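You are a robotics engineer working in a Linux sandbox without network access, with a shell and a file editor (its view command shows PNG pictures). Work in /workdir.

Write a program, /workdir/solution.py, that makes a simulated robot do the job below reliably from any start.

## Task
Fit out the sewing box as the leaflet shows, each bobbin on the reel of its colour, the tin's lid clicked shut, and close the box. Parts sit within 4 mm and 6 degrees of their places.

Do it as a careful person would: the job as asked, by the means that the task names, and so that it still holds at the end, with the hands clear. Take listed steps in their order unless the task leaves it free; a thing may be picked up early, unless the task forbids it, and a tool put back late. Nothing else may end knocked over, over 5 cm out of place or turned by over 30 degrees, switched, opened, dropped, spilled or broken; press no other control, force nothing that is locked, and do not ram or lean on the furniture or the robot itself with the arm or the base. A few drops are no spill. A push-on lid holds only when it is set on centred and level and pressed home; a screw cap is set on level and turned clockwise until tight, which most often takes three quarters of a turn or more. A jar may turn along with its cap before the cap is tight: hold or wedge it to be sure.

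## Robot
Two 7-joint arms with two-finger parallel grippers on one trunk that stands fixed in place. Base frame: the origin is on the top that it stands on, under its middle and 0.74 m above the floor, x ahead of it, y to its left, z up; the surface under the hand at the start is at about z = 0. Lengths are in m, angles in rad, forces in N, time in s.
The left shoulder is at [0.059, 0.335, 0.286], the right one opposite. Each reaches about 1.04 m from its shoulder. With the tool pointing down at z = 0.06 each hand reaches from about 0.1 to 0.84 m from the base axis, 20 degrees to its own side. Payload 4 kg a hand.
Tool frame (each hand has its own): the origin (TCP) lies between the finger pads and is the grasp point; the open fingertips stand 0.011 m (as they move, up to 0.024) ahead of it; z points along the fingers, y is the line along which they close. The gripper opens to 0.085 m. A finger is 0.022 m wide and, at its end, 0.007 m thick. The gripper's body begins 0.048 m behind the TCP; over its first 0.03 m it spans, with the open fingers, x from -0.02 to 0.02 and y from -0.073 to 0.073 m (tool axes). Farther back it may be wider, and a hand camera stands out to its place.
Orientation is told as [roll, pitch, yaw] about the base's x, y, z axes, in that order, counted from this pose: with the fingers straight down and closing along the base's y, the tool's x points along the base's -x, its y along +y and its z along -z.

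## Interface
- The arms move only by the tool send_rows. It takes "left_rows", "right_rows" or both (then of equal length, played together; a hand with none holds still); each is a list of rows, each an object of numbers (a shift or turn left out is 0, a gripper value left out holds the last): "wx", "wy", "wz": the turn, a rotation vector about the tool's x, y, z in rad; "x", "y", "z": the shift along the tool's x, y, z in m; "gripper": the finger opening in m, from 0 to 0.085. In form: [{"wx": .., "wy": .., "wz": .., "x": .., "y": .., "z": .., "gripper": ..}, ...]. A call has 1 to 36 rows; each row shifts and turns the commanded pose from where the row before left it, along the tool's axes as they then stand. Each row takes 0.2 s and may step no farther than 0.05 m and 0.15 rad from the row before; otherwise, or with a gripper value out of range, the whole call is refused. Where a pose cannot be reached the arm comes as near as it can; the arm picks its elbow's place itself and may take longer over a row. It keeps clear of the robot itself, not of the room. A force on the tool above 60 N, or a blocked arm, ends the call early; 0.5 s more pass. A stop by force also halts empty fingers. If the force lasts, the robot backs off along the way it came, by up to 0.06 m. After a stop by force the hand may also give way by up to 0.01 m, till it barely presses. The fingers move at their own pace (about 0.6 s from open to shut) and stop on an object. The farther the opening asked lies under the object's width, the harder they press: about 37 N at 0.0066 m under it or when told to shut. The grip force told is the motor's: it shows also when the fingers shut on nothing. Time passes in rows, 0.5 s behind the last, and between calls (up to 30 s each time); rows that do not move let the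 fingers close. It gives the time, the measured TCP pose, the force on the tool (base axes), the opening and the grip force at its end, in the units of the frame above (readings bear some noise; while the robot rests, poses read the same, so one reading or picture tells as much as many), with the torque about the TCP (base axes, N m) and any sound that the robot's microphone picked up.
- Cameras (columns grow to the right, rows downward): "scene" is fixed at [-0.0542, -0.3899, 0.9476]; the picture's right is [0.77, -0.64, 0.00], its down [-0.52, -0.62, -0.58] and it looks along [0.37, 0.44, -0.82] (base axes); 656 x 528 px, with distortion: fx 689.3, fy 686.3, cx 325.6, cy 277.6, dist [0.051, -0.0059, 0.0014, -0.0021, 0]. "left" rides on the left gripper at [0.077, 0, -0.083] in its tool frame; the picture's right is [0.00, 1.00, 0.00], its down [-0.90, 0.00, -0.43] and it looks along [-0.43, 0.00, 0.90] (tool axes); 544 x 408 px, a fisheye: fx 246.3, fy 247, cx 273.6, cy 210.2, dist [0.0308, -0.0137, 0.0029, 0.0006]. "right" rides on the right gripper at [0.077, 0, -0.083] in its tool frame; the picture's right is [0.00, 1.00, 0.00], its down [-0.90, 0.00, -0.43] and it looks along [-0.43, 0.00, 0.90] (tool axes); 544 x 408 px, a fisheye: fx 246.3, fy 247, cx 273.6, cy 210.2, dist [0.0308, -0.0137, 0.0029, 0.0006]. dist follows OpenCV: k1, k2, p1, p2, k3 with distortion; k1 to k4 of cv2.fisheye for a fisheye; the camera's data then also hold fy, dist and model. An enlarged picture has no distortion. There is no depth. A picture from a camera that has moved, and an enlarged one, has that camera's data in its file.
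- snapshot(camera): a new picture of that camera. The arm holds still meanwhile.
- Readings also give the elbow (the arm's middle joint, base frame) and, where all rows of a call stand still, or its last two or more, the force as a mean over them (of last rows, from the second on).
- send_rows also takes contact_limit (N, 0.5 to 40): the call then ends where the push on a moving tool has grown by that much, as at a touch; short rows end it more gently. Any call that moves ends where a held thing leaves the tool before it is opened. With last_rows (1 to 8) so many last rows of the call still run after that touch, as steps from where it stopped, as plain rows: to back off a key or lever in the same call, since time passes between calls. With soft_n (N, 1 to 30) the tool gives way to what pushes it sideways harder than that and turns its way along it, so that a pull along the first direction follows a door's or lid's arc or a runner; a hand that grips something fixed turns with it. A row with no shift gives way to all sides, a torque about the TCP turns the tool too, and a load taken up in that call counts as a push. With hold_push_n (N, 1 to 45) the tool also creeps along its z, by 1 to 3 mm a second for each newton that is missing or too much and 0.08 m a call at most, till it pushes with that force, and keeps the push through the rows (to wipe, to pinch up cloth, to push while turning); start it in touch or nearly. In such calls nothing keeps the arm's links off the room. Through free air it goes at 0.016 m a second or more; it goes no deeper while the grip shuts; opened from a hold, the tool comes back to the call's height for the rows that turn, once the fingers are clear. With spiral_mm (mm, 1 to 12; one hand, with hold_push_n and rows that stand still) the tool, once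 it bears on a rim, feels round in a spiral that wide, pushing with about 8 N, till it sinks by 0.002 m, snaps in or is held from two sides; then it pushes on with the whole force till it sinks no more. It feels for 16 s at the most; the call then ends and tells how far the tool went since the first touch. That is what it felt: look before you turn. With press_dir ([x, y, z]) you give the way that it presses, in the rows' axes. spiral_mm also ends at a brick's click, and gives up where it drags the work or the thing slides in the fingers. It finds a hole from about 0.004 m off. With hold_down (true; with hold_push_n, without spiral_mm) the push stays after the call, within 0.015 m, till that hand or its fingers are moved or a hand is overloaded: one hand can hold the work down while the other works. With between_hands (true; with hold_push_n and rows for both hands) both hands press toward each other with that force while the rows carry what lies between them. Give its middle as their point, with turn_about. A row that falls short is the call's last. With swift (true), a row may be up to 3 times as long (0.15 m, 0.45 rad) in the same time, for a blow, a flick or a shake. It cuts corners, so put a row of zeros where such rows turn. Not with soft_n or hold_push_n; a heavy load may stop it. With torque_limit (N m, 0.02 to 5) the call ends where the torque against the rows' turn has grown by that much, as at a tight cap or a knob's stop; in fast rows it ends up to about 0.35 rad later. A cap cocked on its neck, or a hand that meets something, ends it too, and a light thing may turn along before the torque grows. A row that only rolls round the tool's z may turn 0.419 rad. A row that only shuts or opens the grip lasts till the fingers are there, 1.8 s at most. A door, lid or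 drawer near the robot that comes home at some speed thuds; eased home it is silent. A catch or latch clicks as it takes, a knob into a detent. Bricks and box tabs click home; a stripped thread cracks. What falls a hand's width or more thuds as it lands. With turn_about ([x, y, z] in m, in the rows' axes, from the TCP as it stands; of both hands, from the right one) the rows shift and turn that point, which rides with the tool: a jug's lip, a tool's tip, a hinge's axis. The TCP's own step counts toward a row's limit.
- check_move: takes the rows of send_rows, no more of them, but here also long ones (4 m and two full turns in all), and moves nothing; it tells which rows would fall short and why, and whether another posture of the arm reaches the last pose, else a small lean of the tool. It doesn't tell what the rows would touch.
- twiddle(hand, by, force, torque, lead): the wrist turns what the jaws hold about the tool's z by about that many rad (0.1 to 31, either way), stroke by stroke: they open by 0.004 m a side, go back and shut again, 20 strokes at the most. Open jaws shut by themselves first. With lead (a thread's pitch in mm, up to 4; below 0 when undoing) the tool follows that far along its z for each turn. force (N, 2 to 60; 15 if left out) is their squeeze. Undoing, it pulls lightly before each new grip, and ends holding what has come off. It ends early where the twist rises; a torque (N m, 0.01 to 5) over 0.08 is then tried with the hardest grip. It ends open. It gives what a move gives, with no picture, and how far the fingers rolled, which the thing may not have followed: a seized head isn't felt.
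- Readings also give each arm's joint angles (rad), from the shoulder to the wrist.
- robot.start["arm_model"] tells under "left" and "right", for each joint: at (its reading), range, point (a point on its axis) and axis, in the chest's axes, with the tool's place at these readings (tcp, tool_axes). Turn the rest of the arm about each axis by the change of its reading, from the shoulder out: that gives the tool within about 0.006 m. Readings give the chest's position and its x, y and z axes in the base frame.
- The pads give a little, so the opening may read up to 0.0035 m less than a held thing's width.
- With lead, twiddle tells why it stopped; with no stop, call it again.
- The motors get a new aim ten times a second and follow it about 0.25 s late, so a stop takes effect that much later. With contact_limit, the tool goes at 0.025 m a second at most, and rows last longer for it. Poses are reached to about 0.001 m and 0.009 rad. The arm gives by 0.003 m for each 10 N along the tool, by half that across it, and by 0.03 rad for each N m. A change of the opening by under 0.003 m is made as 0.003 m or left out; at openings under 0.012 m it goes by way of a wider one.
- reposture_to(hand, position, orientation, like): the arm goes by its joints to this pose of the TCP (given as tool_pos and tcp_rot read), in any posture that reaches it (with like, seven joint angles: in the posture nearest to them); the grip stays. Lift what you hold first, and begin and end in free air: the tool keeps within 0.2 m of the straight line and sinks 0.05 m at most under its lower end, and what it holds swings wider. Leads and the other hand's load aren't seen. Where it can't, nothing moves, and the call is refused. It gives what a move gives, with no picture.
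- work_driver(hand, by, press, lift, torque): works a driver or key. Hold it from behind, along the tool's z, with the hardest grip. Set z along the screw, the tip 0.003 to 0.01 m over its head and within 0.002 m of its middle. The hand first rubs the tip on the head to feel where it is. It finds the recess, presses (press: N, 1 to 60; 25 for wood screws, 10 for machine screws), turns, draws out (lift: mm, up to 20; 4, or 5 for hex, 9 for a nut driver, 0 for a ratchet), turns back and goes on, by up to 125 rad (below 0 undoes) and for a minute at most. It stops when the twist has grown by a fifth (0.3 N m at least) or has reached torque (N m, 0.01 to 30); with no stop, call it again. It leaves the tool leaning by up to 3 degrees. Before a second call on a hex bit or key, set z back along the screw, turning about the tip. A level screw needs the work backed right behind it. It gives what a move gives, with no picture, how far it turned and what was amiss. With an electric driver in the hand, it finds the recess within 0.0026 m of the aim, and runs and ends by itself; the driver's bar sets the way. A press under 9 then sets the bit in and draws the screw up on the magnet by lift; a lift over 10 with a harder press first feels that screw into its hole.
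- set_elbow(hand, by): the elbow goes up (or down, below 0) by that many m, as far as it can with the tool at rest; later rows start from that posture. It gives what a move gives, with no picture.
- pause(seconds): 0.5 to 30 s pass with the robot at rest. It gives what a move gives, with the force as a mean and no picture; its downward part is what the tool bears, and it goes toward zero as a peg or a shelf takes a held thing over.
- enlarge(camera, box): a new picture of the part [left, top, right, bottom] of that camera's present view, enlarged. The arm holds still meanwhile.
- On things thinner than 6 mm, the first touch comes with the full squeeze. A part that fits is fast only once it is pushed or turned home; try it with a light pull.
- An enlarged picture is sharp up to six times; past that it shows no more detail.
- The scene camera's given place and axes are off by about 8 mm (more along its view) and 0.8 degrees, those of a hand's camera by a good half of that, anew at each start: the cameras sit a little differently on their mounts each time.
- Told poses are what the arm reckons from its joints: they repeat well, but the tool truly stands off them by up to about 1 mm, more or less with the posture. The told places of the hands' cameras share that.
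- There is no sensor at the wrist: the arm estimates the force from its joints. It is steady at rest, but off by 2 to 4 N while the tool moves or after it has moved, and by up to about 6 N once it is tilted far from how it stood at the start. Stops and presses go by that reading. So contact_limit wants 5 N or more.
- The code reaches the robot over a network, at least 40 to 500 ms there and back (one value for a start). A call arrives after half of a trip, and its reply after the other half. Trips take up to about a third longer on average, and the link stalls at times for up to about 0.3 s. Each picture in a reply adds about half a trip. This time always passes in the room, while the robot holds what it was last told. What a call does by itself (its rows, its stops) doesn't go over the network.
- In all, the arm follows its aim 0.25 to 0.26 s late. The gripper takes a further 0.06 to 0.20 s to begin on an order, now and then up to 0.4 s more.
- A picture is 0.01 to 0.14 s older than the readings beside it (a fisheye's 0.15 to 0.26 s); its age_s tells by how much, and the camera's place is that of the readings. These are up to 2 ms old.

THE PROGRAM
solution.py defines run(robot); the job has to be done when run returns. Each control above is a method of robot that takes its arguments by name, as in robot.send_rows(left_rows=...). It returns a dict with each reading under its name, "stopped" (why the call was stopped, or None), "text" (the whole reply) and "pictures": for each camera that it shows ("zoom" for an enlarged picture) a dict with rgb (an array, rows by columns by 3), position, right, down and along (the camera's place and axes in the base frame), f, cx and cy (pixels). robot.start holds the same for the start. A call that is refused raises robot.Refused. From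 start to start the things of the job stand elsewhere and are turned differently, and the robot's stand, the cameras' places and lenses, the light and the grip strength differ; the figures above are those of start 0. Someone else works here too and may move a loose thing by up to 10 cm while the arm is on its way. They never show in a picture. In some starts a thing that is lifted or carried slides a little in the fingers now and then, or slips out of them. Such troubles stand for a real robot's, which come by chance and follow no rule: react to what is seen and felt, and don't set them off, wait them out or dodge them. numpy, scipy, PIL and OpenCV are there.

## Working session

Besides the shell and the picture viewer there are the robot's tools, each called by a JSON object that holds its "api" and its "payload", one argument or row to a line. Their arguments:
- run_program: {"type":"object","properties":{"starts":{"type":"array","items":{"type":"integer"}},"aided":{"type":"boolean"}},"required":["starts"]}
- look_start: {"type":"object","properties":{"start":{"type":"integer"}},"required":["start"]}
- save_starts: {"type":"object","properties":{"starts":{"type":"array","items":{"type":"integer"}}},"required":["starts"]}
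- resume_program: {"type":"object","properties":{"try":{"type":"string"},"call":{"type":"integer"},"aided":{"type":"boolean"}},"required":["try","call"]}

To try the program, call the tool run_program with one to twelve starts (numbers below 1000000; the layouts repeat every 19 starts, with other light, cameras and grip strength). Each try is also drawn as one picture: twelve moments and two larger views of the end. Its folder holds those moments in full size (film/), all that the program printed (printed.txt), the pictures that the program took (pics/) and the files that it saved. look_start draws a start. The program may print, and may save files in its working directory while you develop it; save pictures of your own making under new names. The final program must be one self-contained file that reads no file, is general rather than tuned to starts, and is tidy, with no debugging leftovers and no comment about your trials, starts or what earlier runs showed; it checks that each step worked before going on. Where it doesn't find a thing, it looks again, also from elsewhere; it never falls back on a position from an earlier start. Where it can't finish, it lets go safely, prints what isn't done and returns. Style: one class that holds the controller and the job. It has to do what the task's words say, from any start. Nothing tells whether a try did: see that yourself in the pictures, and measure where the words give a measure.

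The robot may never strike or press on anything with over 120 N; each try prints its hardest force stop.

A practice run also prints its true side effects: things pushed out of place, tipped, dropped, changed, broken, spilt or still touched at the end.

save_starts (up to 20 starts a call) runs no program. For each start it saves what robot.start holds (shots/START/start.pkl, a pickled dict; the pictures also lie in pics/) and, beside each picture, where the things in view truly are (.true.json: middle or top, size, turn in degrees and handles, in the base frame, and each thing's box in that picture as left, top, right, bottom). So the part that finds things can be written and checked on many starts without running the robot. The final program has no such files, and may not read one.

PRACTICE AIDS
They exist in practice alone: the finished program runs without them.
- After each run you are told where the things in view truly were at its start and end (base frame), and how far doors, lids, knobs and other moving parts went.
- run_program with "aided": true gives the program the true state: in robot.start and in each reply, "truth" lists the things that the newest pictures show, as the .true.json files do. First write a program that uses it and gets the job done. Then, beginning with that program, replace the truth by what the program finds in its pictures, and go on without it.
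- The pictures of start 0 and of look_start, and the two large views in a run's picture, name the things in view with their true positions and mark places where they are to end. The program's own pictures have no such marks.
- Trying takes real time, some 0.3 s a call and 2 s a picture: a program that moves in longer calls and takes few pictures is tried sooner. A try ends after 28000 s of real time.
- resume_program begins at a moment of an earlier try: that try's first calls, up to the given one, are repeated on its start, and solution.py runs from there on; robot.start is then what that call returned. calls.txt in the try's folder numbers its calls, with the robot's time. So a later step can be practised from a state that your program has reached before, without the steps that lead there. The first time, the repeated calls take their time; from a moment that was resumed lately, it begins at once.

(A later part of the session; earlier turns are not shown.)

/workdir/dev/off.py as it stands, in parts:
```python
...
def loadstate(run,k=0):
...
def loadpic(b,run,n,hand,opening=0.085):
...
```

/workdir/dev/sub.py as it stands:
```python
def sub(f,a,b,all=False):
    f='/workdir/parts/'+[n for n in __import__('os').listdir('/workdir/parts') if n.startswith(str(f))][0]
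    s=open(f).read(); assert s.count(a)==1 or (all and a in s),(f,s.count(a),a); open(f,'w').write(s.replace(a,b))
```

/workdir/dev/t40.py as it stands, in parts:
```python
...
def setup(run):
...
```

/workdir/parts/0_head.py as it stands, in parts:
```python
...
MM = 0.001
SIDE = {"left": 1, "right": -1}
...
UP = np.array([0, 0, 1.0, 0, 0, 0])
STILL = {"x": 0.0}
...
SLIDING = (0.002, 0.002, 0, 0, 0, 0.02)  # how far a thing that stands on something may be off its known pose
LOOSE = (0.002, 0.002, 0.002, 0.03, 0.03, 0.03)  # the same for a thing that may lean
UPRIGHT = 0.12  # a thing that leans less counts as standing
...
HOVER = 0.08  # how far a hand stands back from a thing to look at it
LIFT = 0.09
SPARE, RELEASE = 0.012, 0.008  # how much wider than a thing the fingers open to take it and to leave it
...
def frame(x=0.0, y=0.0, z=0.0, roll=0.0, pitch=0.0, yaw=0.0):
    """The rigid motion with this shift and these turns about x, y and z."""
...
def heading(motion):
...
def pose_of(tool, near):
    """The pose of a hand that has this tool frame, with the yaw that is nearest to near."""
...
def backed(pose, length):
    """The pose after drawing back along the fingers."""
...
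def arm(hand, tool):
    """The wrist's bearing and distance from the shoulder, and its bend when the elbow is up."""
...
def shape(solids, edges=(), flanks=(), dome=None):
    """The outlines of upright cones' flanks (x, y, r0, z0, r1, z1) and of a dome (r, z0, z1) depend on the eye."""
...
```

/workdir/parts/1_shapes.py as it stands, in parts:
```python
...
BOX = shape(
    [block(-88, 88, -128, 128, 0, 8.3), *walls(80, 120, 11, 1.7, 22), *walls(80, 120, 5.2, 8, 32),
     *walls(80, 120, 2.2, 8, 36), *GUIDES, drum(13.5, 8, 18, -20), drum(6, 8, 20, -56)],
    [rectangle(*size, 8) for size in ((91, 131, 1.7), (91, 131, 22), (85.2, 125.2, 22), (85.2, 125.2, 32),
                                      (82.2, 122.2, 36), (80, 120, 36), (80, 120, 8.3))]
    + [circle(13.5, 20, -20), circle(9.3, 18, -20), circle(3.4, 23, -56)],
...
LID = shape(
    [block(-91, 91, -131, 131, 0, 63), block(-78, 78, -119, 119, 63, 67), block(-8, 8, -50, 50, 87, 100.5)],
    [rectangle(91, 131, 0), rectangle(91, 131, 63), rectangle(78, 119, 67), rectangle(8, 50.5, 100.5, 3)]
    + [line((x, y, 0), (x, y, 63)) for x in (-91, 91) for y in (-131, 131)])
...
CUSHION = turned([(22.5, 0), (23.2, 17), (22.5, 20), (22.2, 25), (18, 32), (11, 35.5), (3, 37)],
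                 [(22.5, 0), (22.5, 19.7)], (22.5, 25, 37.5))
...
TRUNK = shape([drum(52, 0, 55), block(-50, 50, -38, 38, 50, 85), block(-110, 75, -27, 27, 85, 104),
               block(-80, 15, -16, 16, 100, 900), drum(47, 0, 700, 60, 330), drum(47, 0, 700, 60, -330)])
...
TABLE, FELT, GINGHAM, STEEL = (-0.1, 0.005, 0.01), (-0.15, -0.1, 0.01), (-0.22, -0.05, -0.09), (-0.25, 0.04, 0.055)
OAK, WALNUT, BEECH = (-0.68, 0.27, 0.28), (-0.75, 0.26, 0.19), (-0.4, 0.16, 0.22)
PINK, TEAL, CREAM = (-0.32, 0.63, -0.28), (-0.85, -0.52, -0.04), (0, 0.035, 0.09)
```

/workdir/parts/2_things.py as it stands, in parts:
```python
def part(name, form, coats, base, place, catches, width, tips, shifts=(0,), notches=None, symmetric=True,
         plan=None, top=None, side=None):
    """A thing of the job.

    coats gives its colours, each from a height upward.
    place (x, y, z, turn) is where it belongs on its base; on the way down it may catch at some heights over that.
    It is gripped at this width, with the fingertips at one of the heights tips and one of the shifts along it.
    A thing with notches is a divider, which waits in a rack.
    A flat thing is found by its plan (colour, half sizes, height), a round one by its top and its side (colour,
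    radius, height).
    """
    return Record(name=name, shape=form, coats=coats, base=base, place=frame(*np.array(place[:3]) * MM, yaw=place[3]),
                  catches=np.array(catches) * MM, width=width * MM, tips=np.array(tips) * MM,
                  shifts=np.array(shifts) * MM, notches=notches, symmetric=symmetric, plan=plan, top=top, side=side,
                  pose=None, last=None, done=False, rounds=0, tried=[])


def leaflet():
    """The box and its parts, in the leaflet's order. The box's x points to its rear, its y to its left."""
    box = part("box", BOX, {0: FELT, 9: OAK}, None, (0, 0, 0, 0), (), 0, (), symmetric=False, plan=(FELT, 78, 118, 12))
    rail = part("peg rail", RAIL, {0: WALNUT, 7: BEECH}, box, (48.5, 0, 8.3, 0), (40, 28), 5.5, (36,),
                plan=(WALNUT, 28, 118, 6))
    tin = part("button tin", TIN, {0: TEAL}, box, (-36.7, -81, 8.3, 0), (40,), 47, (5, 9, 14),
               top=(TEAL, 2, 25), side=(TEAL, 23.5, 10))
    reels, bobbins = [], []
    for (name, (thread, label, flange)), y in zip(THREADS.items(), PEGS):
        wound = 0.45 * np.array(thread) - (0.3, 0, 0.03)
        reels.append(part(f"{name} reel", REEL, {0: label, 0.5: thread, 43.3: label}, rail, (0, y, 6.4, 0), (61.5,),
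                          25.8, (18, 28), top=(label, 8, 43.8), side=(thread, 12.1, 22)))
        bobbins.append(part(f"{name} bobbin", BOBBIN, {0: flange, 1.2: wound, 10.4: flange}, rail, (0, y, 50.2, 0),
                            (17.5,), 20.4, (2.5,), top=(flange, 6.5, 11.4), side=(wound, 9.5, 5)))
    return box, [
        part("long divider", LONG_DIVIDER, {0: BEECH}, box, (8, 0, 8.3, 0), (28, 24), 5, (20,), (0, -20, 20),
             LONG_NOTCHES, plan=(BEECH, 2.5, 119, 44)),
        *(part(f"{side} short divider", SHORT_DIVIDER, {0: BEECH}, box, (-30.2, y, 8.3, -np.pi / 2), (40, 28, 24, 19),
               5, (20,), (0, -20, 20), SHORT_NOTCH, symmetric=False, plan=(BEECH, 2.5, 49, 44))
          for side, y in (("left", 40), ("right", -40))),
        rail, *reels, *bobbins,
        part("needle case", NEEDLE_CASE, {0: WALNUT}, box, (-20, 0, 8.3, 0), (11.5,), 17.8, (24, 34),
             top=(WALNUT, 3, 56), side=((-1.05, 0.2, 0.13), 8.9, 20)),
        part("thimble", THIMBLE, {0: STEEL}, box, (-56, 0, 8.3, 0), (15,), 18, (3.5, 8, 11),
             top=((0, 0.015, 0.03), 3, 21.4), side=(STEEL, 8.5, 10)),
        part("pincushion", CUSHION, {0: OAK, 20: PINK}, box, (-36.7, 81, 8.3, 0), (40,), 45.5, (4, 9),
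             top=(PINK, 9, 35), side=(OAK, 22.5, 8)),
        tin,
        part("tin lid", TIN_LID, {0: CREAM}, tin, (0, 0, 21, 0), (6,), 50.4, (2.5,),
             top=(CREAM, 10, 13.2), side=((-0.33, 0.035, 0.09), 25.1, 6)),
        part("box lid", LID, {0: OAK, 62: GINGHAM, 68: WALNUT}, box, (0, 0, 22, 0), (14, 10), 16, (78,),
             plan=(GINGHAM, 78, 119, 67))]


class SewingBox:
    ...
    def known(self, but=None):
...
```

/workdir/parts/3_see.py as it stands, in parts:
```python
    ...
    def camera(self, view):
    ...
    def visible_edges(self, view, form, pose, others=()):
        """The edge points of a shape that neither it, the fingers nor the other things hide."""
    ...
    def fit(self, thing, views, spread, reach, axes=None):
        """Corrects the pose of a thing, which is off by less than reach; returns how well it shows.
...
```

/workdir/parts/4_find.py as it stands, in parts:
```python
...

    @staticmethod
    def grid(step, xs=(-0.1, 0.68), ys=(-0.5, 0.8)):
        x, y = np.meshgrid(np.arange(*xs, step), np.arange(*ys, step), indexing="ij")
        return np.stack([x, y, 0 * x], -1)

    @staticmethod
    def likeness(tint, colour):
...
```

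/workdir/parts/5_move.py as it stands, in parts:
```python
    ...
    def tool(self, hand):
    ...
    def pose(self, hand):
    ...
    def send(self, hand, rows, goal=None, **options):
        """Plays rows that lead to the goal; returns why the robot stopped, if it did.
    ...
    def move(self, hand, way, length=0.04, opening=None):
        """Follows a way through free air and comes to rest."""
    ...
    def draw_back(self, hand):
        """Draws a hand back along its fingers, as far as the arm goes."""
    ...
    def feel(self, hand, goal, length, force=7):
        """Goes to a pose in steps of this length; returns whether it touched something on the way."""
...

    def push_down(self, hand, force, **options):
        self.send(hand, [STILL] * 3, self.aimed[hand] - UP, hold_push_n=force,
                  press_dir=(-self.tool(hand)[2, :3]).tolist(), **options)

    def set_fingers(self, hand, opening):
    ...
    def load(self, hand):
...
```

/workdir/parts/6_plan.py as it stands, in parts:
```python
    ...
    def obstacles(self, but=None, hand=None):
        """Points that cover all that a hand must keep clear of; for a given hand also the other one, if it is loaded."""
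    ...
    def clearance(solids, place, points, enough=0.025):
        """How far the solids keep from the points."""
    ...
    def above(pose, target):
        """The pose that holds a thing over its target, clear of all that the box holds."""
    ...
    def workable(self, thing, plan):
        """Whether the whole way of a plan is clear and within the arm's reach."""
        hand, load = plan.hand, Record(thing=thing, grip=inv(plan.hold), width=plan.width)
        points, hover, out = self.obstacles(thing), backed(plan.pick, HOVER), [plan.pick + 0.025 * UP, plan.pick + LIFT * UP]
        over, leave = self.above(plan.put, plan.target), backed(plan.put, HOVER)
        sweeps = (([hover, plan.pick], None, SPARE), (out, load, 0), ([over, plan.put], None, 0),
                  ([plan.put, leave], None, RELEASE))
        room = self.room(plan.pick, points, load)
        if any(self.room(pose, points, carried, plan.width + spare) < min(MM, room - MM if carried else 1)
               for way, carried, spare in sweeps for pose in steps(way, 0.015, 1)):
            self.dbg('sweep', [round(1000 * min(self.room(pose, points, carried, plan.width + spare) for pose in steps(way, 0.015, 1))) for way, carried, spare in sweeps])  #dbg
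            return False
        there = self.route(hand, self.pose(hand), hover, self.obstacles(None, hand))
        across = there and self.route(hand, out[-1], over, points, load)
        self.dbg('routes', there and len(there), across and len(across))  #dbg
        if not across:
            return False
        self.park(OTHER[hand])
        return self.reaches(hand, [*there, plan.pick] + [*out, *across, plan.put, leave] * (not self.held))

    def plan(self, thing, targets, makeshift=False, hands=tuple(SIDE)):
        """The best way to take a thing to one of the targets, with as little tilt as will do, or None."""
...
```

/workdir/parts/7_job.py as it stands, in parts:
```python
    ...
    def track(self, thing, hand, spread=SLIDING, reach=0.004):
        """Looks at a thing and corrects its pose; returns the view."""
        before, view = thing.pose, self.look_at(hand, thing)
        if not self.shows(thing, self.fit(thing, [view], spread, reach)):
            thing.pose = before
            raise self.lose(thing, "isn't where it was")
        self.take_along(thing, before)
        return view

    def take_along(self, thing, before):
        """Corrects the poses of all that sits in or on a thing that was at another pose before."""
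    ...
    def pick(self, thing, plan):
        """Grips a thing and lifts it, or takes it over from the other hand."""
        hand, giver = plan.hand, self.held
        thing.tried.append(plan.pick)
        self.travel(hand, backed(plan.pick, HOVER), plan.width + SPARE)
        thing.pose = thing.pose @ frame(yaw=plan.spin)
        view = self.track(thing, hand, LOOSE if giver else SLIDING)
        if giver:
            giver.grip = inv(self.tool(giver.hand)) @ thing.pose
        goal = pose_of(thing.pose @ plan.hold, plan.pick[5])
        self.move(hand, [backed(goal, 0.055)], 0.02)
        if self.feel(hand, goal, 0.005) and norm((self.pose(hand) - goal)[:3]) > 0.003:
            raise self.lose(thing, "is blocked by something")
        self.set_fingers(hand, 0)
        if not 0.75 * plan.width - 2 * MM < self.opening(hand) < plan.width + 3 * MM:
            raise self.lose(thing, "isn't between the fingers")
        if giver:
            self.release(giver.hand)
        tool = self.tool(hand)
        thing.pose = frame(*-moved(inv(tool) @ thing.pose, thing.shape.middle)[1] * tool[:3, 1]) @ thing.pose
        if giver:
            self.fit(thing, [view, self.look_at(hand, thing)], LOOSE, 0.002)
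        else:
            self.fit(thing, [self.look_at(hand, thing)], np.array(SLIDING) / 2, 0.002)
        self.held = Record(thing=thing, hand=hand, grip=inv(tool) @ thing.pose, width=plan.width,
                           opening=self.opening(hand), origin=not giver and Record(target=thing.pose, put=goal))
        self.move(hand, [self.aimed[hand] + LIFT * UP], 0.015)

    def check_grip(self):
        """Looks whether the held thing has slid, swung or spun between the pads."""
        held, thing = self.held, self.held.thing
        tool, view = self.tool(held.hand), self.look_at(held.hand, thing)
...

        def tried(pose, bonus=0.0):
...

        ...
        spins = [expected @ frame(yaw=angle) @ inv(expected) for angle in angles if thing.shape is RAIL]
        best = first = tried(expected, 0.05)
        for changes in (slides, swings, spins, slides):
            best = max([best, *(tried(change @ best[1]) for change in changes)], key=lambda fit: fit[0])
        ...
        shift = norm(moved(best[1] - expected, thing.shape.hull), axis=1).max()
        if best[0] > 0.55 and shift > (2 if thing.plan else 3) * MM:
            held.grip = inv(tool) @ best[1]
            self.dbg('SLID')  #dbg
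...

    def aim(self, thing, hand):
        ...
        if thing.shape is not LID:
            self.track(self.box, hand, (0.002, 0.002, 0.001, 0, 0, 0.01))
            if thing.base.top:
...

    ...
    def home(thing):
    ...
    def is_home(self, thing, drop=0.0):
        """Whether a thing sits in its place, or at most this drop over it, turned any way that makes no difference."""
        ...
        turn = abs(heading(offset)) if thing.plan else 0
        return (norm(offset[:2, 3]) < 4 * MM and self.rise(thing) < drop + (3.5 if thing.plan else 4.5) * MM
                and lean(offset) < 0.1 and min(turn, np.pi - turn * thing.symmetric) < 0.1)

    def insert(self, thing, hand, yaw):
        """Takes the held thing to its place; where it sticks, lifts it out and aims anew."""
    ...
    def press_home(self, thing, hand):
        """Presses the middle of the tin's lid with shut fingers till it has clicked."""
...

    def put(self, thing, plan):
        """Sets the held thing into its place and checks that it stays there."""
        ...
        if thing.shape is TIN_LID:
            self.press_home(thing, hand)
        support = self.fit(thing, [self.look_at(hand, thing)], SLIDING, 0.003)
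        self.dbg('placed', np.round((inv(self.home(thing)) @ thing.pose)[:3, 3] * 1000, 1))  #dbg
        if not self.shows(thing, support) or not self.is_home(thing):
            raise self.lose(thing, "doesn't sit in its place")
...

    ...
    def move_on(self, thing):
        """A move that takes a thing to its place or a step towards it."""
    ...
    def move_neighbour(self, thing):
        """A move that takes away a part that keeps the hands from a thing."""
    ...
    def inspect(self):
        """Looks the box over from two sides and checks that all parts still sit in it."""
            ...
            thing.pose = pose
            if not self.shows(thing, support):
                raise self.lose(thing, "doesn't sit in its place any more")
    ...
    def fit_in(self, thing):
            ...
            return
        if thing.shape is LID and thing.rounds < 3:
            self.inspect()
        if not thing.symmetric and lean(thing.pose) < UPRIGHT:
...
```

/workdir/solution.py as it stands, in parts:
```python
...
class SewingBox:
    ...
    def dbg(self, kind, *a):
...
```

```bash
cd /workdir && for f in runs/017*/log.txt runs/018*/log.txt runs/02*/log.txt; do a=$(grep "hold_p': [34]" $f | tail -1 | awk '{print $2, $7,$8,$9, $14,$15,$16,$17}' ); b=$(grep -E "button tin \[.*\] \[[0-9.]+ +[0-9.]+ *\]" $f | tail -1 | sed 's/.*tin \[//; s/  */ /g' | awk '{print $1,$2}'); c=$(grep -E "tin lid \[.*\] \[[0-9.]+ +[0-9.]+ *\]" $f | tail -1 | sed 's/.*lid \[//; s/  */ /g' | awk '{print $1,$2}'); [ -n "$b" ] && echo "$(basename $(dirname $f)) $a | tin $b | lid $c | $(grep placed $f | tail -3 | head -2 | tr -d '\n' | sed 's/  */ /g')"; done
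```

```text
017_start13 l 0.2701 0.1002 0.0663 F [-3.1, 4.7, 30.0] | tin 1.3 -0.5 | lid 1.5 -1. |  placed [ 0.3 -0.7 0. ] placed [0.4 0.1 0. ]
017_start14 r 0.2583 0.1122 0.0678 F [-3.7, -8.8, 31.1] | tin 0.1 1.9 | lid -1.1 0.5 |  placed [-0.2 0.4 0. ] placed [-0.1 1.6 0. ]
017_start6 l 0.2512 0.0997 0.0665 F [-2.0, 2.8, 31.0] | tin 1.9 -1.3 | lid -0.5 -1.1 |  placed [ 0.3 -0.6 0. ] placed [ 1.8 -0.5 0. ]
017_start9 r 0.2506 0.1047 0.0676 F [-4.3, -8.5, 30.5] | tin 1.7 0.6 | lid 1.4 0.7 |  placed [0.3 0.7 0. ] placed [ 1.3 -0.3 0. ]
020_start1 r 0.2498 0.1013 0.0663 F [-1.9, -8.5, 29.6] | tin -0.8 1.3 | lid -2.4 1. |  placed [ 1.3 -0.6 0. ] placed [1.2 0.5 0. ]
020_start15 r 0.246 0.1454 0.0673 [-5.1, -8.7, 28.1] w | tin 0.9 2.3 | lid -0. -0.4 |  placed [ 0.5 -0.7 0. ] placed [0.6 2.5 0. ]
020_start16 r 0.2477 0.1123 0.0666 F [-3.8, -6.3, 28.9] | tin -0.8 1.2 | lid -0.9 0.3 |  placed [0.5 0.7 0. ] placed [0. 0.7 0. ]
020_start17 l 0.2739 0.0123 0.0664 F [-3.3, 5.7, 30.1] | tin 1.5 -1.5 | lid 2.3 -1.1 |  placed [-0.3 0.2 0. ] placed [ 0. -0.2 0. ]
020_start9 r 0.2517 0.1051 0.0666 [-3.2, -5.8, 29.7] w | tin 0.7 1.6 | lid -0.2 -0.1 |  placed [0.8 1. 0. ] placed [0.7 1.6 0. ]
021_start24 l 0.2504 0.1043 0.0665 F [-3.7, 2.9, 32.1] | tin 0.9 -0.6 | lid 0.6 -0.6 |  placed [ 0.5 -0.4 0. ] placed [ 0.4 -0.8 0. ]
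021_start26 r 0.2885 0.1167 0.0668 [-5.8, -6.4, 29.3] w | tin 2. -0. | lid 0.8 -1.1 |  placed [-1.2 1.5 0. ] placed [1.4 0.3 0. ]
021_start27 r 0.256 0.0123 0.0679 [-5.2, -7.3, 31.3] w | tin 1.6 1.5 | lid 2.6 -0.8 |  placed [0.7 0.4 0. ] placed [0.2 1.9 0. ]
021_start30 r 0.259 0.2577 0.0669 [-4.3, -7.9, 23.0] w | tin 2.1 3.3 | lid 1.9 2.2 |  placed [-0.4 0.1 0. ] placed [-2.1 0.9 0. ]
021_start31 r 0.2485 0.1054 0.0666 [-4.9, -6.8, 29.6] w | tin 0.6 0.4 | lid -0.2 -0.7 |  placed [0.3 0.8 0. ] placed [0.6 0.9 0. ]
```

```bash
cd /workdir && cat > dev/t50.py <<'EOF'
import sys; sys.path.insert(0,'dev')
from off import *
import re
for run in ['020_start1','020_start16','020_start17','020_start9','021_start24','021_start26','021_start27','021_start30','021_start31']:
    b=loadstate(run,-2); b.dbg=lambda *a:None
    ns=sorted(int(os.path.basename(f)[:3]) for f in glob.glob(f'runs/{run}/pics/*_zoom.json'))
    lid,tin=b.parts[-2],b.parts[-3]
    if not lid.done: print(run,'skip'); continue
    out=[]
    for n in ns[-12:]:
        p=json.load(open(f'runs/{run}/pics/{n:03d}_zoom.json'))
        best=None
        for hand in SIDE:
            v=loadpic(b,run,n,hand)
            if not 0.2<b.camera(v)[2,3]<0.27 or len(b.visible_edges(v,BOX,b.box.pose))<150: continue
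            p0=b.box.pose; s=b.fit(b.box,[v],(0.002,0.002,0.001,0,0,0.01),0.004); d=norm((b.box.pose-p0)[:3,3]); pb=b.box.pose; b.box.pose=p0
            if s>0.6 and (best is None or d<best[0]): best=(d,v,pb)
        if best is None: continue
        _,v,pb=best; r=[]
        keep=[t.pose for t in b.known()]; p0=b.box.pose; b.box.pose=pb; b.take_along(b.box,p0)
        for t in (tin,lid):
            p0=t.pose; s=b.fit(t,[v],SLIDING,0.003); r.append((t.pose-p0)[:2,3]*1000); t.pose=p0
        sight=b.camera(v)[:3,3]-lid.pose[:3,3]
        dz=-(r[1]-r[0])@sight[:2]/(sight[:2]@sight[:2])*sight[2]
        out.append(f'{v.hand[0]} tin {np.round(r[0],1)} lid {np.round(r[1],1)} slope {norm(sight[:2])/sight[2]:.2f} dz {dz:.1f}')
        for t,p in zip(b.known(),keep): t.pose=p
    print(run,*out,sep='\n   ')
EOF
python3 dev/t50.py
```

```text
020_start1
   r tin [-0.2  0.1] lid [0.6 2.3] slope 0.41 dz -5.5
   r tin [-0.1  1.6] lid [-1.8  1.2] slope 0.47 dz 3.0
   r tin [-0.1  1.6] lid [-0.8 -0.8] slope 0.91 dz 2.4
020_start16
   r tin [ 0.1 -0. ] lid [ 0.6 -2.3] slope 0.40 dz 5.5
   r tin [-0.5  1.8] lid [-0.9  1. ] slope 0.49 dz 0.2
   r tin [-0.4  0. ] lid [-0.  -0.7] slope 0.86 dz 0.9
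020_start17
   l tin [ 0.1 -0.2] lid [1.2 1.7] slope 0.45 dz 4.2
   l tin [ 0.7 -0.9] lid [ 0.6 -0.2] slope 0.43 dz 1.4
   l tin [ 0.8 -1. ] lid [ 1.4 -0.8] slope 0.36 dz 1.6
   l tin [-1.7 -1.4] lid [-0.9 -2.5] slope 1.00 dz 0.1
020_start9
   r tin [-0.2 -0.2] lid [ 1.8 -1.1] slope 0.42 dz -4.5
   r tin [0.8 1.4] lid [-0.1  0.1] slope 0.41 dz -1.8
   r tin [0.5 1.2] lid [-0.5 -0.2] slope 0.49 dz 0.9
   r tin [0.8 0.5] lid [ 0.5 -1.8] slope 0.85 dz 2.6
021_start24
   l tin [ 0.  -0.2] lid [0.2 2.2] slope 0.42 dz 5.7
   l tin [ 0.3 -1.3] lid [-0.  -0.3] slope 0.39 dz 2.6
   l tin [ 0.2 -0. ] lid [ 0.3 -0.6] slope 0.21 dz -1.3
   l tin [-0.2 -0.5] lid [-0.5 -2.1] slope 0.98 dz 1.6
021_start26
   r tin [ 0.1 -0. ] lid [ 1.5 -0.6] slope 0.43 dz -3.1
   r tin [1.4 0.5] lid [-0.   0.2] slope 0.41 dz 1.7
   r tin [1.8 0.3] lid [ 0.8 -0.8] slope 0.60 dz -0.4
   r tin [ 1.1 -0. ] lid [-0.7 -0.5] slope 0.81 dz 2.4
021_start27
   r tin [ 0.3 -0.1] lid [ 0.6 -0.2] slope 0.42 dz -0.7
   r tin [1.  1.5] lid [0.4 0.4] slope 0.41 dz -1.1
   r tin [1.2 0.9] lid [ 1.9 -1.4] slope 0.59 dz 3.3
   r tin [1.2 1.4] lid [-0.7 -0.6] slope 0.83 dz 3.1
021_start30
   r tin [2.4 0.5] lid [1.2 3.3] slope 0.97 dz 3.1
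   r tin [2.2 3.2] lid [2.  2.1] slope 0.34 dz 1.0
021_start31
   r tin [0.1 0.1] lid [-0.8  2. ] slope 0.43 dz 5.1
   r tin [0.8 0.6] lid [ 0.  -0.1] slope 0.42 dz -0.6
   r tin [0.5 0.5] lid [-0.4 -0.3] slope 0.48 dz 1.1
   r tin [0.9 0.1] lid [ 0.5 -2. ] slope 0.89 dz 2.2
```

```bash
cd /workdir && cat > /tmp/e.py <<'EOF'
import sys; sys.path.insert(0,'dev')
from sub import sub
sub(2,'''         plan=None, top=None, side=None):''','''         plan=None, top=None, side=None, faint=0.43, slack=4):''')
sub(2,'''    radius, height).
    """''','''    radius, height). It counts as seen if more than the share faint of its edges shows, and as placed within slack.
    """''')
sub(2,'''                  pose=None, last=None, done=False, rounds=0, tried=[])''','''                  faint=faint, slack=slack * MM, pose=None, last=None, done=False, rounds=0, tried=[])''')
sub(2,'''top=(TEAL, 2, 25), side=(TEAL, 23.5, 10))''','''top=(TEAL, 2, 25), side=(TEAL, 23.5, 10), slack=3)''')
sub(2,'''top=(flange, 6.5, 11.4), side=(wound, 9.5, 5)))''','''top=(flange, 6.5, 11.4), side=(wound, 9.5, 5), faint=0.33))''')
sub(2,'''side=(STEEL, 8.5, 10)),''','''side=(STEEL, 8.5, 10), faint=0.3),''')
sub(2,'''side=(OAK, 22.5, 8)),''','''side=(OAK, 22.5, 8), faint=0.22, slack=3),''')
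sub(2,'''tin, (0, 0, 21, 0), (6,),''','''tin, (0, 0, 22.3, 0), (5,),''')
sub(2,'''side=((-0.33, 0.035, 0.09), 25.1, 6)),''','''side=((-0.33, 0.035, 0.09), 25.1, 6), faint=0.33),''')
sub(7,'''    @staticmethod
    def shows(thing, support):
        """Whether this share of a thing's edges is enough to have seen it; straight ones show best."""
        return support > (0.42 if thing.plan else 0.22 if thing.shape is CUSHION else 0.3)

''','')
sub(7,"if not self.shows(thing, self.fit(thing, [view], spread, reach)):","if self.fit(thing, [view], spread, reach) < thing.faint:")
sub(7,"if not self.shows(thing, support) or not self.is_home(thing):","if support < thing.faint or not self.is_home(thing):")
sub(7,"if not self.shows(thing, support):","if support < thing.faint:")
sub(7,"norm(offset[:2, 3]) < 4 * MM and","norm(offset[:2, 3]) < thing.slack and")
sub(7,'''        best = first = tried(expected, 0.05)
''','''        best = first = tried(expected, 0.05)
''')
sub(7,'''        if best[0] > 0.55 and shift > (2 if thing.plan else 3) * MM:
''','''        if best[0] > max(0.55, first[0] + 0.1 * (not thing.plan)) and shift > (2 if thing.plan else 3) * MM:
''')
sub(7,'''        self.move(hand, [self.aimed[hand] + LIFT * UP], 0.015)
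''','''        self.move(hand, [self.aimed[hand] + step for step in plan.lift], 0.015)
''')
sub(6,'''        points, hover, out = self.obstacles(thing), backed(plan.pick, HOVER), [plan.pick + 0.025 * UP, plan.pick + LIFT * UP]
        over, leave = self.above(plan.put, plan.target), backed(plan.put, HOVER)
''','''        points, hover, leave = self.obstacles(thing), backed(plan.pick, HOVER), backed(plan.put, HOVER)
        overhung = self.clearance(thing.shape.solids, frame(z=LIFT) @ thing.pose, TRUNK.surface) < 0.015
        plan.lift = [0.025 * UP, LIFT * UP + [0.06 * overhung, 0, 0, 0, 0, 0]]
        out, over = [plan.pick + step for step in plan.lift], self.above(plan.put, plan.target)
''')
sub(5,'''    def push_down(self, hand, force, **options):
        self.send(hand, [STILL] * 3, self.aimed[hand] - UP, hold_push_n=force,
                  press_dir=(-self.tool(hand)[2, :3]).tolist(), **options)
''','''    def push_down(self, hand, force):
        """Presses straight down. The arm gives outward as it does, so the press is aimed a little at its shoulder."""
        way = frame(pitch=0.22, yaw=arm(hand, self.tool(hand))[0])[:3, 2]
        self.send(hand, [STILL] * 3, self.aimed[hand] - UP, hold_push_n=force,
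                  press_dir=(-way @ self.tool(hand)[:3, :3]).tolist())
''')
sub(7,'''    def put(self, thing, plan):''','''    def centre(self, lid, plan):
        """Slides the tin by its lid back to its place, if the pressing has shifted it."""
        hand, tin = plan.hand, lid.base
        for _ in range(3):
            self.track(self.box, hand, STANDING)
            self.track(tin, hand, reach=0.005)
            lid.pose = self.home(lid)
            shift = np.r_[(self.home(tin) - tin.pose)[:2, 3], 0, 0, 0, 0]
            self.dbg('centre', np.round(shift[:2] * 1000, 1))  #dbg
            if norm(shift) < 2.2 * MM:
                return
            goal = pose_of(lid.pose @ plan.hold, plan.put[5])
            self.move(hand, [goal + 0.025 * UP], 0.02, lid.width + RELEASE)
            self.feel(hand, goal, 0.003)
            self.set_fingers(hand, 0)
            self.move(hand, [self.aimed[hand] + 2 * MM * UP, goal + shift + 2 * MM * UP, goal + shift], MM)
            self.set_fingers(hand, lid.width + RELEASE)
            self.draw_back(hand)
            tin.pose = self.home(tin)
            lid.pose = self.home(lid)

    def put(self, thing, plan):''')
sub(7,'''            self.press_home(thing, hand)
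''','''            self.press_home(thing, hand)
            self.centre(thing, plan)
''')
sub(7,"(0.002, 0.002, 0.001, 0, 0, 0.01)","STANDING",True)
sub(0,'''LOOSE = (''','''STANDING = (0.002, 0.002, 0.001, 0, 0, 0.01)  # the same for the box, which also shows how high the hand truly is
LOOSE = (''')
sub(7,'''        if thing.shape is LID and thing.rounds < 3:
            self.inspect()''','''        if thing.rounds in ((1, 2, 6) if thing.shape is LID else (3, 7)):
            self.inspect()''')
EOF
python3 /tmp/e.py; cat res.py; cat dev/t40.py
```

```text
"""python3 res.py RUN [index|name]: lists states, or builds a resume solution and prints the call number"""
import sys,glob,re,subprocess
run=glob.glob(f'/workdir/runs/{sys.argv[1]}*')[0]
calls=open(run+'/calls.txt').read().split('\n')
S=sorted(glob.glob(run+'/state_*.pkl'))
log=open(run+'/log.txt',errors='ignore').read()
names={float(t):n for n,t in re.findall(r'=== (.*) t=([\d.]+)',log)}
def call(t):
    best=None
    for c in calls:
        m=re.match(r'\s*(\d+)\D+?([\d.]+) ?s',c)
        if m and float(m[2])<=t+0.051 and ('send_rows' in c or 'reposture' in c): best=int(m[1])
    return best
for i,f in enumerate(S):
    t=float(f[-11:-4]); n=names.get(t,'?')
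    if len(sys.argv)<3: print(i,t,n,call(t))
    elif sys.argv[2]==str(i) or sys.argv[2]==n:
        subprocess.run(['python3','/workdir/build.py','resume='+f]); print(run.split('/')[-1],'call',call(t),n); break
exec(open('/workdir/dev/off.py').read())
np.set_printoptions(suppress=True,linewidth=200,precision=2)
rng=np.random.default_rng(int(sys.argv[1]))
def setup(run):
    b=loadstate(run,0); b.cur={h:np.array(PARK[h]) for h in SIDE}; b.pose=lambda h:b.cur[h]; b.tool=lambda h:tool_at(b.cur[h]); b.reaches=lambda h,w:True; b.park=lambda h:None; b.dbg=lambda k,*a:None
    b.racks=np.vstack([moved(t.pose,RACK.surface) for t in b.parts[:3]]); return b
def dropped(b,t,pitch):
    pts=b.obstacles(t); p0=t.pose
    for _ in range(300):
        xy=moved(p0,t.shape.middle)[:2]+rng.normal(0,0.05,2)
        p=grounded(t.shape,frame(*xy,yaw=(heading(p0)+rng.normal(0,0.4)) if t.plan else rng.uniform(0,6.3))@frame(pitch=pitch)@frame(*-t.shape.middle))
        if b.clearance(t.shape.solids,p,pts)>0.0005 and distance(b.box.shape.solids,moved(inv(b.box.pose),np.array([[*xy,0.004]])))[0]>0 and xy[0]>-0.05: return p
if __name__=='__main__':
  for run in sys.argv[2:]:
    b=setup(run)
    for t in b.parts[:3]:
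        p0=t.pose
        for k in range(3):
            t.pose=p0; t.pose=dropped(b,t,rng.choice([-1,1])*np.pi/2); t0=time.time(); b.held=None; b.cur={h:np.array(PARK[h]) for h in SIDE}
            if t.pose is None: continue
            at=moved(t.pose,t.shape.middle)[:2]; p=q=None
            for hand in sorted(SIDE, key=lambda hand: -SIDE[hand] * t.pose[1, 3]):
                p=b.plan(t,b.meetings(t,hand),True,[hand])
                if p: break
            if p:
                b.cur[hand]=p.put; t.pose=p.target; b.held=Record(thing=t,hand=hand,grip=inv(p.hold),width=p.width)
                q=b.plan(t,[b.home(t)],hands=[OTHER[hand]])
            print(t.name[:12],at,p and (hand[0],p.put,round(p.cost,1)),q and (q.pick,round(q.put[5],1),round(q.cost,1)),f'{time.time()-t0:.0f}s',flush=True)
        b.held=None; t.pose=t.base.pose@t.place; t.done=True
```

```bash
cd /workdir && python3 - <<'EOF'
import sys; sys.path.insert(0,'dev')
from sub import sub
sub(7,"if best[0] > max(0.55, first[0]","if best[0] >= max(0.55, first[0]")
EOF
python3 res.py 021_start30 "tin lid" && sed -i 's/if norm(shift) < 2.2 \* MM:/if norm(shift) < 0.2 * MM:/' solution.py && cat build.py | head -30
```

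```text
1861 lines
021_start30 call 575 tin lid
"""python3 build.py [final] [resume=STATE.pkl] -> solution.py"""
import glob,sys,re
src=''.join(open(f).read() for f in sorted(glob.glob('/workdir/parts/*.py')))
if 'final' in sys.argv:
    out=[];dedent=None
    for l in src.split('\n'):
        ind=len(l)-len(l.lstrip())
        if dedent is not None:
            if l.strip() and ind<=dedent: dedent=None
            elif l.strip(): l=l[4:]
        if l.endswith('#dbg'):
            if l.split('  #dbg')[0].rstrip().endswith(':'): dedent=ind
            continue
        if l!='#DBGMETHOD': out.append(l)
    src='\n'.join(out)
else:
    res=[a[7:] for a in sys.argv if a.startswith('resume=')]
    src=src.replace('#DBGMETHOD\n',open('/workdir/dev/dbg.txt').read())+'\nRESUME = '+(repr(open(res[0],'rb').read()) if res else 'None')+'\n'
compile(src,'solution.py','exec')
open('/workdir/solution.py','w').write(src); print(src.count('\n'),'lines')
```

```bash
cd /workdir && cat > dev/t51.py <<'EOF'
import sys; sys.argv.insert(1,'0')
exec(open('/workdir/dev/t40.py').read().split("if __name__")[0])
best={}
for d in sorted(glob.glob(W+'runs/0*')):
    if glob.glob(d+'/state_*.pkl'): best[int(d.split('start')[1])%19]=os.path.basename(d)
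print(best,flush=True)
for k,run in sorted(best.items()):
    if sys.argv[2:] and str(k) not in sys.argv[2:]: continue
    try: b=setup(run)
    except Exception as e: print(run,'ERR',e); continue
    b.wall=getattr(b,'wall',0.7); out=[]
    for t in b.parts:
        if t.pose is None: out.append(t.name+':none'); t.pose=b.home(t); t.done=True; continue
        t0=time.time(); p=b.plan(t,[b.home(t)])
        if not p or p.cost>3: out.append(f'{t.name}:{p and round(p.cost,1)}@{np.round(t.pose[:2,3],2)}')
        t.pose=b.home(t); t.done=True
    print(k,run,*out,flush=True)
EOF
nohup python3 dev/t51.py > /tmp/t51.txt 2>&1 &
```

```text
(no output)
```

{"api": "resume_program", "payload": {
  "try": "021_start30",
  "call": 575
}}

```text
start 30: the program ran to its end; ended at 1378 s after 85 calls; force stops 0; side effects: none; picture: runs/022_start30/film.png
truly, at the start (base frame, m): sewing box middle [0.253, 0.166, 0.018], turned 112.0 degrees; long divider middle [0.448, 0.433, 0.026], turned -95.0 degrees; short divider middle [0.414, 0.436, 0.026], turned -95.0 degrees; short divider middle [0.38, 0.439, 0.026], turned -95.0 degrees; peg rail middle [0.345, -0.145, 0.034], turned -90.0 degrees; cotton reel middle [0.068, -0.068, 0.022], turned -76.0 degrees; full bobbin middle [0.268, -0.215, 0.006], turned 113.0 degrees; cotton reel middle [0.431, 0.184, 0.022], turned -141.0 degrees; full bobbin middle [0.222, -0.2, 0.006], turned 175.0 degrees; cotton reel middle [0.228, -0.056, 0.022], turned -146.0 degrees; full bobbin middle [0.429, -0.105, 0.006], turned -79.0 degrees; cotton reel middle [0.235, -0.134, 0.022], turned -57.0 degrees; full bobbin middle [0.443, -0.26, 0.006], turned 1.0 degrees; cotton reel middle [0.452, 0.071, 0.022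], turned 99.0 degrees; full bobbin middle [0.444, 0.123, 0.006], turned 26.0 degrees; felt pincushion middle [0.475, 0.254, 0.018], turned -97.0 degrees
truly, at the end (base frame, m): sewing box middle [0.253, 0.166, 0.018], turned 112.0 degrees; long divider middle [0.245, 0.163, 0.028], turned -68.0 degrees; short divider middle [0.296, 0.14, 0.028], turned -159.0 degrees; short divider middle [0.267, 0.215, 0.028], turned -158.0 degrees; peg rail middle [0.208, 0.149, 0.042], turned -68.0 degrees; cotton reel middle [0.241, 0.065, 0.038], turned -99.0 degrees; full bobbin middle [0.241, 0.065, 0.066], turned 135.0 degrees; cotton reel middle [0.224, 0.107, 0.038], turned -149.0 degrees; full bobbin middle [0.224, 0.106, 0.066], turned -163.0 degrees; cotton reel middle [0.208, 0.149, 0.038], turned 146.0 degrees; full bobbin middle [0.207, 0.149, 0.066], turned -62.0 degrees; cotton reel middle [0.191, 0.191, 0.038], turned -80.0 degrees; full bobbin middle [0.191, 0.19, 0.066], turned 8.0 degrees; cotton reel middle [0.175, 0.232, 0.038], turned 91.0 degrees; full bobbin middle [0.175, 0.233, 0.066], turned 48.0 degrees; felt pincushion middle [0.316, 0.104, 0.026], turned -14.0 degrees
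The job is done.
```

```bash
cd /workdir; cat /tmp/t51.txt; awk '/hold_p/{f=1} f' runs/022_start30/log.txt | grep -v "check left ok\|check right ok\|routes" | cut -c1-140 | head -48; grep -B1 hold_p runs/022_start30/log.txt | head -1;  grep -E "(tin|tin lid) \[.*\] \[[0-9.]+ +[0-9.]+ *\]" runs/022_start30/log.txt
```

```text
{0: '012_start0', 1: '020_start1', 2: '014_start2', 3: '020_start3', 4: '021_start23', 5: '021_start24', 6: '018_start6', 7: '021_start26', 8: '021_start27', 9: '020_start9', 13: '017_start13', 14: '017_start14', 15: '020_start15', 16: '020_start16', 17: '020_start17', 10: '021_start29', 11: '021_start30', 12: '021_start31'}
0 012_start0 pincushion:None@[0.43 0.36]
1 020_start1 purple bobbin:none thimble:3.3@[0.47 0.32] pincushion:3.1@[0.12 0.11]
2 014_start2
3 020_start3 pincushion:3.7@[0.45 0.26]
4 021_start23 button tin:3.4@[ 0.09 -0.01]
5 021_start24
6 018_start6 green bobbin:None@[0.06 0.06] thimble:none box lid:None@[0.16 0.5 ]
7 021_start26 thimble:3.2@[ 0.43 -0.22]
8 021_start27
9 020_start9 purple bobbin:3.3@[ 0.02 -0.17]
10 021_start29 yellow reel:3.0@[ 0.02 -0.2 ]
11 021_start30
12 021_start31 red bobbin:3.3@[0.1  0.26]
13 017_start13 thimble:3.1@[0.48 0.28]
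14 017_start14 pincushion:3.2@[0.46 0.23]
15 020_start15
16 020_start16
17 020_start17
   [1253.5] r 3 {'hold_p': 32} [ 0.258   0.255   0.0671 -0.012  -0.003  -3.8132] F [-2.3, -4.4, 22.4] w 0.0 J [ 1.3  0.9  0.1 -0.1]  heard: 
   [1255.8] r 7  [ 0.2572  0.2514  0.1307  0.      0.     -3.8132] F [-0.6, -0.3, -2.1] w 0.0 J [ 1.3  0.9  0.1 -0.1]  
   [1257.7] r 2  [ 0.2571  0.2513  0.1302  0.      0.     -3.8132] F [-0.7, -0.2, -2.1] w 0.0604 J [ 1.3  0.9  0.1 -0.1]  
  fit#7 box [ 0.2 -0.5  0.   0.   0.   0.8] [0.8] at [253.6 164.9  -0.5] -248.27
  fit#8 button tin [-0.4 -0.6  0.   0.   0.  -0. ] [0.8] at [257.5 254.    7.8] -248.27
  centre [ 0.1 -0.3]
   [1260.4] r 4  [ 0.2572  0.2541  0.0779  0.      0.     -3.8132] F [-0.7, -0.7, -1.9] w 0.0604 J [ 1.3  0.9  0.1 -0.1]  
   [1263.3] r 10 {'contac': 7} [ 0.2571  0.2547  0.0528  0.      0.     -3.8132] F [1.3, -1.6, 0.0] w 0.0604 J [ 1.3  1.   0.1 -0.1]  
   [1265.0] r 2  [ 0.257   0.2548  0.0531  0.     -0.002  -3.8052] F [0.5, -1.8, -0.7] w 0.0504 J [ 1.3  1.   0.1 -0.1]  
   [1267.5] r 8  [ 0.2576  0.2539  0.0531  0.      0.     -3.8052] F [0.8, -2.8, -0.4] w 0.0504 J [ 1.3  1.   0.1 -0.1]  
   [1269.4] r 2  [ 0.2576  0.2539  0.0531  0.      0.     -3.8052] F [0.9, -2.7, -0.3] w 0.0584 J [ 1.3  1.   0.1 -0.1]  
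   [1271.7] r 7  [ 0.2575  0.2536  0.1332  0.      0.     -3.8052] F [-1.8, -0.7, -1.4] w 0.0584 J [ 1.3  0.9  0.1 -0.1]  
  fit#9 box [-0.4  0.1 -0.6  0.   0.  -0.1] [0.81] at [253.2 165.   -1.2] -248.27
  fit#10 button tin [ 0.4 -0.8  0.   0.   0.  -0. ] [0.84] at [257.7 253.    7.1] -248.27
  centre [-0.4  0.8]
   [1274.6] r 4  [ 0.2576  0.2531  0.077   0.      0.     -3.8142] F [0.0, -0.2, -0.6] w 0.0584 J [ 1.3  0.9  0.1 -0.1]  
   [1277.4] r 10 {'contac': 7} [ 0.2578  0.2529  0.0516  0.      0.     -3.8142] F [0.1, -0.2, 0.4] w 0.0584 J [ 1.3  1.   0.1 -0.1]  
   [1279.6] r 2  [ 0.2579  0.2531  0.0521  0.      0.     -3.8142] F [-0.1, -0.4, 0.5] w 0.0504 J [ 1.3  1.   0.1 -0.1]  
   [1282.2] r 9  [ 0.2577  0.2537  0.0524 -0.002  -0.002  -3.8052] F [-0.4, -2.0, 0.9] w 0.0504 J [ 1.3  1.   0.1 -0.1]  
   [1283.9] r 2  [ 0.2578  0.2538  0.0526 -0.002  -0.002  -3.8052] F [-0.4, -2.0, 1.3] w 0.0584 J [ 1.3  1.   0.1 -0.1]  
   [1286.2] r 7  [ 0.2574  0.2535  0.1321 -0.002  -0.002  -3.8062] F [0.6, -2.5, 0.0] w 0.0584 J [ 1.3  0.9  0.1 -0.1]  
  fit#11 box [-0.   0.2  0.1  0.   0.   0. ] [0.8] at [253.2 165.2  -1.1] -248.27
  fit#12 button tin [-0.2 -0.3  0.   0.   0.  -0. ] [0.91] at [257.1 253.7   7.2] -248.27
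  centre [0.2 0.3]
   [1289.1] r 4  [ 0.2574  0.2537  0.0776  0.      0.     -3.8152] F [-2.1, -0.8, 1.6] w 0.0584 J [ 1.3  0.9  0.1 -0.1]  
   [1292.0] r 10 {'contac': 7} [ 0.2569  0.2541  0.0531 -0.002  -0.002  -3.8132] F [-0.3, -0.2, 0.0] w 0.0584 J [ 1.3  1.   0.1 -0.1]  
   [1294.1] r 2  [ 0.2567  0.2539  0.053   0.      0.     -3.8132] F [-0.5, -0.4, 0.2] w 0.0504 J [ 1.3  1.   0.1 -0.1]  
   [1296.6] r 8  [ 0.2576  0.2541  0.0531 -0.002  -0.002  -3.8062] F [-1.6, 0.0, 1.2] w 0.0504 J [ 1.3  1.   0.1 -0.1]  
   [1298.2] r 2  [ 0.2576  0.2541  0.0528 -0.002  -0.002  -3.8062] F [-1.8, -0.3, 0.3] w 0.0584 J [ 1.3  1.   0.1 -0.1]  
   [1300.5] r 7  [ 0.2573  0.2544  0.1323 -0.002   0.     -3.8062] F [1.1, -1.6, -1.6] w 0.0584 J [ 1.3  0.9  0.1 -0.1]  
  fit#13 tin lid [ 0.6 -0.4  0.   0.   0.   0. ] [0.56] at [257.9 253.6  29.5] -248.27
  placed [-0.4  0.6  0. ]
=== box lid t=1300.5 real=114
   [1303.3] r 5  [ 0.2825  0.1132  0.1709 -0.002  -0.002  -4.1902] F [0.1, -1.7, -0.8] w 0.0852 J [ 1.2  0.6  0.2 -0.1]  
  fit#14 box [0.  0.7 1.  0.  0.  0.6] [0.9] at [253.2 165.9  -0.1] -248.24
   [1310.5] r 26  [ 0.2233  0.2177  0.1702 -0.     -0.004  -1.049 ] F [-0.1, -1.7, -1.7] w 0.0852 J [ 1.   0.8 -0.6  0.4]  
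  fit#15 box [ 0.4 -0.3  0.2  0.   0.  -0.4] [0.87] at [253.6 165.6   0.2] -248.26
  fit#16 long divider [-0.4  0.   0.   0.   0.  -1.2] [0.87 0.75] at [246.  162.5   8.5] -248.46
  fit#17 left short divider [ 0.6  0.5  0.   0.   0.  -5.8] [0.9  0.91] at [296.4 139.8   8.5] 21.42
  fit#18 right short divider [-0.   0.5  0.   0.   0.  -5.2] [0.87 0.9 ] at [267.2 214.3   8.5] 21.73
  fit#19 peg rail [-0.2  0.8  0.   0.   0.  -5. ] [0.84 0.8 ] at [208.2 148.5   8.5] -248.31
  fit#20 red reel [-1.1 -0.3  0.   0.   0.   0. ] [0.74 0.54] at [240.7  65.   14.9] -248.03
  fit#21 yellow reel [-0.6 -0.3  0.   0.   0.   0. ] [0.65 0.59] at [224.6 106.3  14.9] -248.03
  fit#22 green reel [-0.4  0.5  0.   0.   0.  -0. ] [0.67 0.74] at [209.1 147.8  14.9] -248.03
  fit#23 blue reel [-0.2  0.5  0.   0.   0.  -0. ] [0.55 0.75] at [191.5 189.8  14.9] -248.03
  fit#24 purple reel [-0. -0.  0.  0.  0. -0.] [0.55 0.78] at [176.  231.8  14.9] -248.03
  fit#25 red bobbin [-0.6 -0.2  0.   0.   0.  -0. ] [0.65 0.58] at [241.2  64.5  58.7] -248.03
  fit#26 yellow bobbin [-1.1 -0.   0.   0.   0.   0. ] [0.58 0.53] at [224.6 105.9  58.7] -248.03
   [1252.0] r 12 {'contac': 7} [ 0.2579  0.2552  0.0684  0.      0.     -3.8132] F [0.1, -1.8, 1.1] w 0.0 J [ 1.3  1.   0.1 -0.1] STOP row 12 (right hand): touch 
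  fit#33 button tin [ 1.2 -1.6  0.   0.   0.  -0. ] [0.85 0.93] at [258.9 252.9   8.5] -248.26
  fit#34 tin lid [ 0.5 -1.1  0.   0.   0.   0. ] [0.66 0.64] at [258.9 253.   30.8] -248.26
```

```bash
cd /workdir && cat > dev/t52.py <<'EOF'
import sys; sys.argv.insert(1,'0')
exec(open('/workdir/dev/t40.py').read().split("if __name__")[0])
b=setup(sys.argv[2]); b.wall=getattr(b,'wall',0.7)
for t in b.parts:
    if t.name==sys.argv[3]: break
    t.pose=b.home(t); t.done=True
print(t.pose[:3,3],np.degrees(heading(t.pose)),b.wall,len(b.clutter))
n=[0]
def dbg(k,*a):
    n[0]+=1
    if n[0]<int(sys.argv[4]): print(k,*a)
b.dbg=dbg; b.parked=lambda h:True
m=b.move_on(t) or b.move_neighbour(t)
print(m and (m[0].name,m[1].hand,m[1].pick,m[1].put,m[1].cost,m[2].__name__))
EOF
python3 dev/t52.py 012_start0 pincushion 8; python3 dev/t52.py 018_start6 "green bobbin" 8;  python3 dev/t52.py 018_start6 "box lid" 8; python3 dev/t52.py 017_start6 "box lid" 8;python3 dev/t52.py 017_start6 "green bobbin" 8
```

```text
[0.43 0.36 0.  ] 0.0 0.7 4812
plan pincushion left [ 0.43  0.36  0.03  0.   -0.25  1.57] [ 0.25  0.27  0.04 -0.   -0.25  2.1 ] 4.92
sweep [12, 25, 0, 1]
plan pincushion left [ 0.43  0.36  0.03  0.   -0.25  2.62] [ 0.25  0.27  0.04 -0.   -0.25  2.1 ] 4.96
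sweep [12, 25, 0, 1]
plan pincushion right [ 0.43  0.36  0.03  0.    0.25 -2.09] [ 0.25  0.27  0.04  0.    0.25 -2.09] 4.96
sweep [12, 25, 0, 1]
plan pincushion left [ 0.43  0.36  0.03  0.   -0.25  2.88] [ 0.25  0.27  0.04 -0.   -0.25  2.1 ] 4.98
('pincushion', 'left', array([0.43, 0.36, 0.03, 0.  , 0.  , 1.31]), array([ 0.32, -0.05,  0.03,  0.  ,  0.  ,  1.31]), np.float64(0.7710265442264965), 'set_down')
[0.06 0.06 0.  ] 0.0 0.7 3892
plan green bobbin right [0.07 0.08 0.03 0.   0.9  1.05] [ 0.3  -0.05  0.03  0.    0.9  -1.31] 7.21
routes 1 2
('green bobbin', 'right', array([0.07, 0.08, 0.03, 0.  , 0.9 , 1.05]), array([ 0.3 , -0.05,  0.03,  0.  ,  0.9 , -1.31]), np.float64(7.214418198427999), 'set_down')
[0.16 0.5  0.  ] 97.10497536592031 0.7 3892
plan box lid left [ 0.16  0.5   0.1   0.   -0.25  3.27] [ 0.28  0.18  0.13  0.   -0.25  1.63] 2.07
sweep [25, 1, 25, 25]
plan box lid left [0.16 0.5  0.1  0.   0.25 6.41] [0.28 0.18 0.13 0.   0.25 4.77] 2.3
sweep [25, 1, 25, 25]
plan box lid left [ 0.16  0.5   0.1   0.   -0.25  3.27] [ 0.28  0.18  0.13  0.   -0.25  4.77] 2.66
sweep [25, 1, 25, 25]
plan box lid left [0.16 0.5  0.1  0.   0.25 6.41] [0.28 0.18 0.13 0.   0.25 1.63] 2.92
None
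[0.16 0.5  0.  ] 97.10497536592031 0.7 3892
plan box lid left [ 0.16  0.5   0.1   0.   -0.25  3.27] [ 0.28  0.18  0.13  0.   -0.25  1.63] 2.07
sweep [25, 1, 25, 25]
plan box lid left [0.16 0.5  0.1  0.   0.25 6.41] [0.28 0.18 0.13 0.   0.25 4.77] 2.3
sweep [25, 1, 25, 25]
plan box lid left [ 0.16  0.5   0.1   0.   -0.25  3.27] [ 0.28  0.18  0.13  0.   -0.25  4.77] 2.66
sweep [25, 1, 25, 25]
plan box lid left [0.16 0.5  0.1  0.   0.25 6.41] [0.28 0.18 0.13 0.   0.25 1.63] 2.92
None
[0.06 0.06 0.  ] 0.0 0.7 3892
plan green bobbin right [0.07 0.08 0.03 0.   0.9  1.05] [ 0.3  -0.05  0.03  0.    0.9  -1.31] 7.21
routes 1 2
('green bobbin', 'right', array([0.07, 0.08, 0.03, 0.  , 0.9 , 1.05]), array([ 0.3 , -0.05,  0.03,  0.  ,  0.9 , -1.31]), np.float64(7.214418198427999), 'set_down')
```

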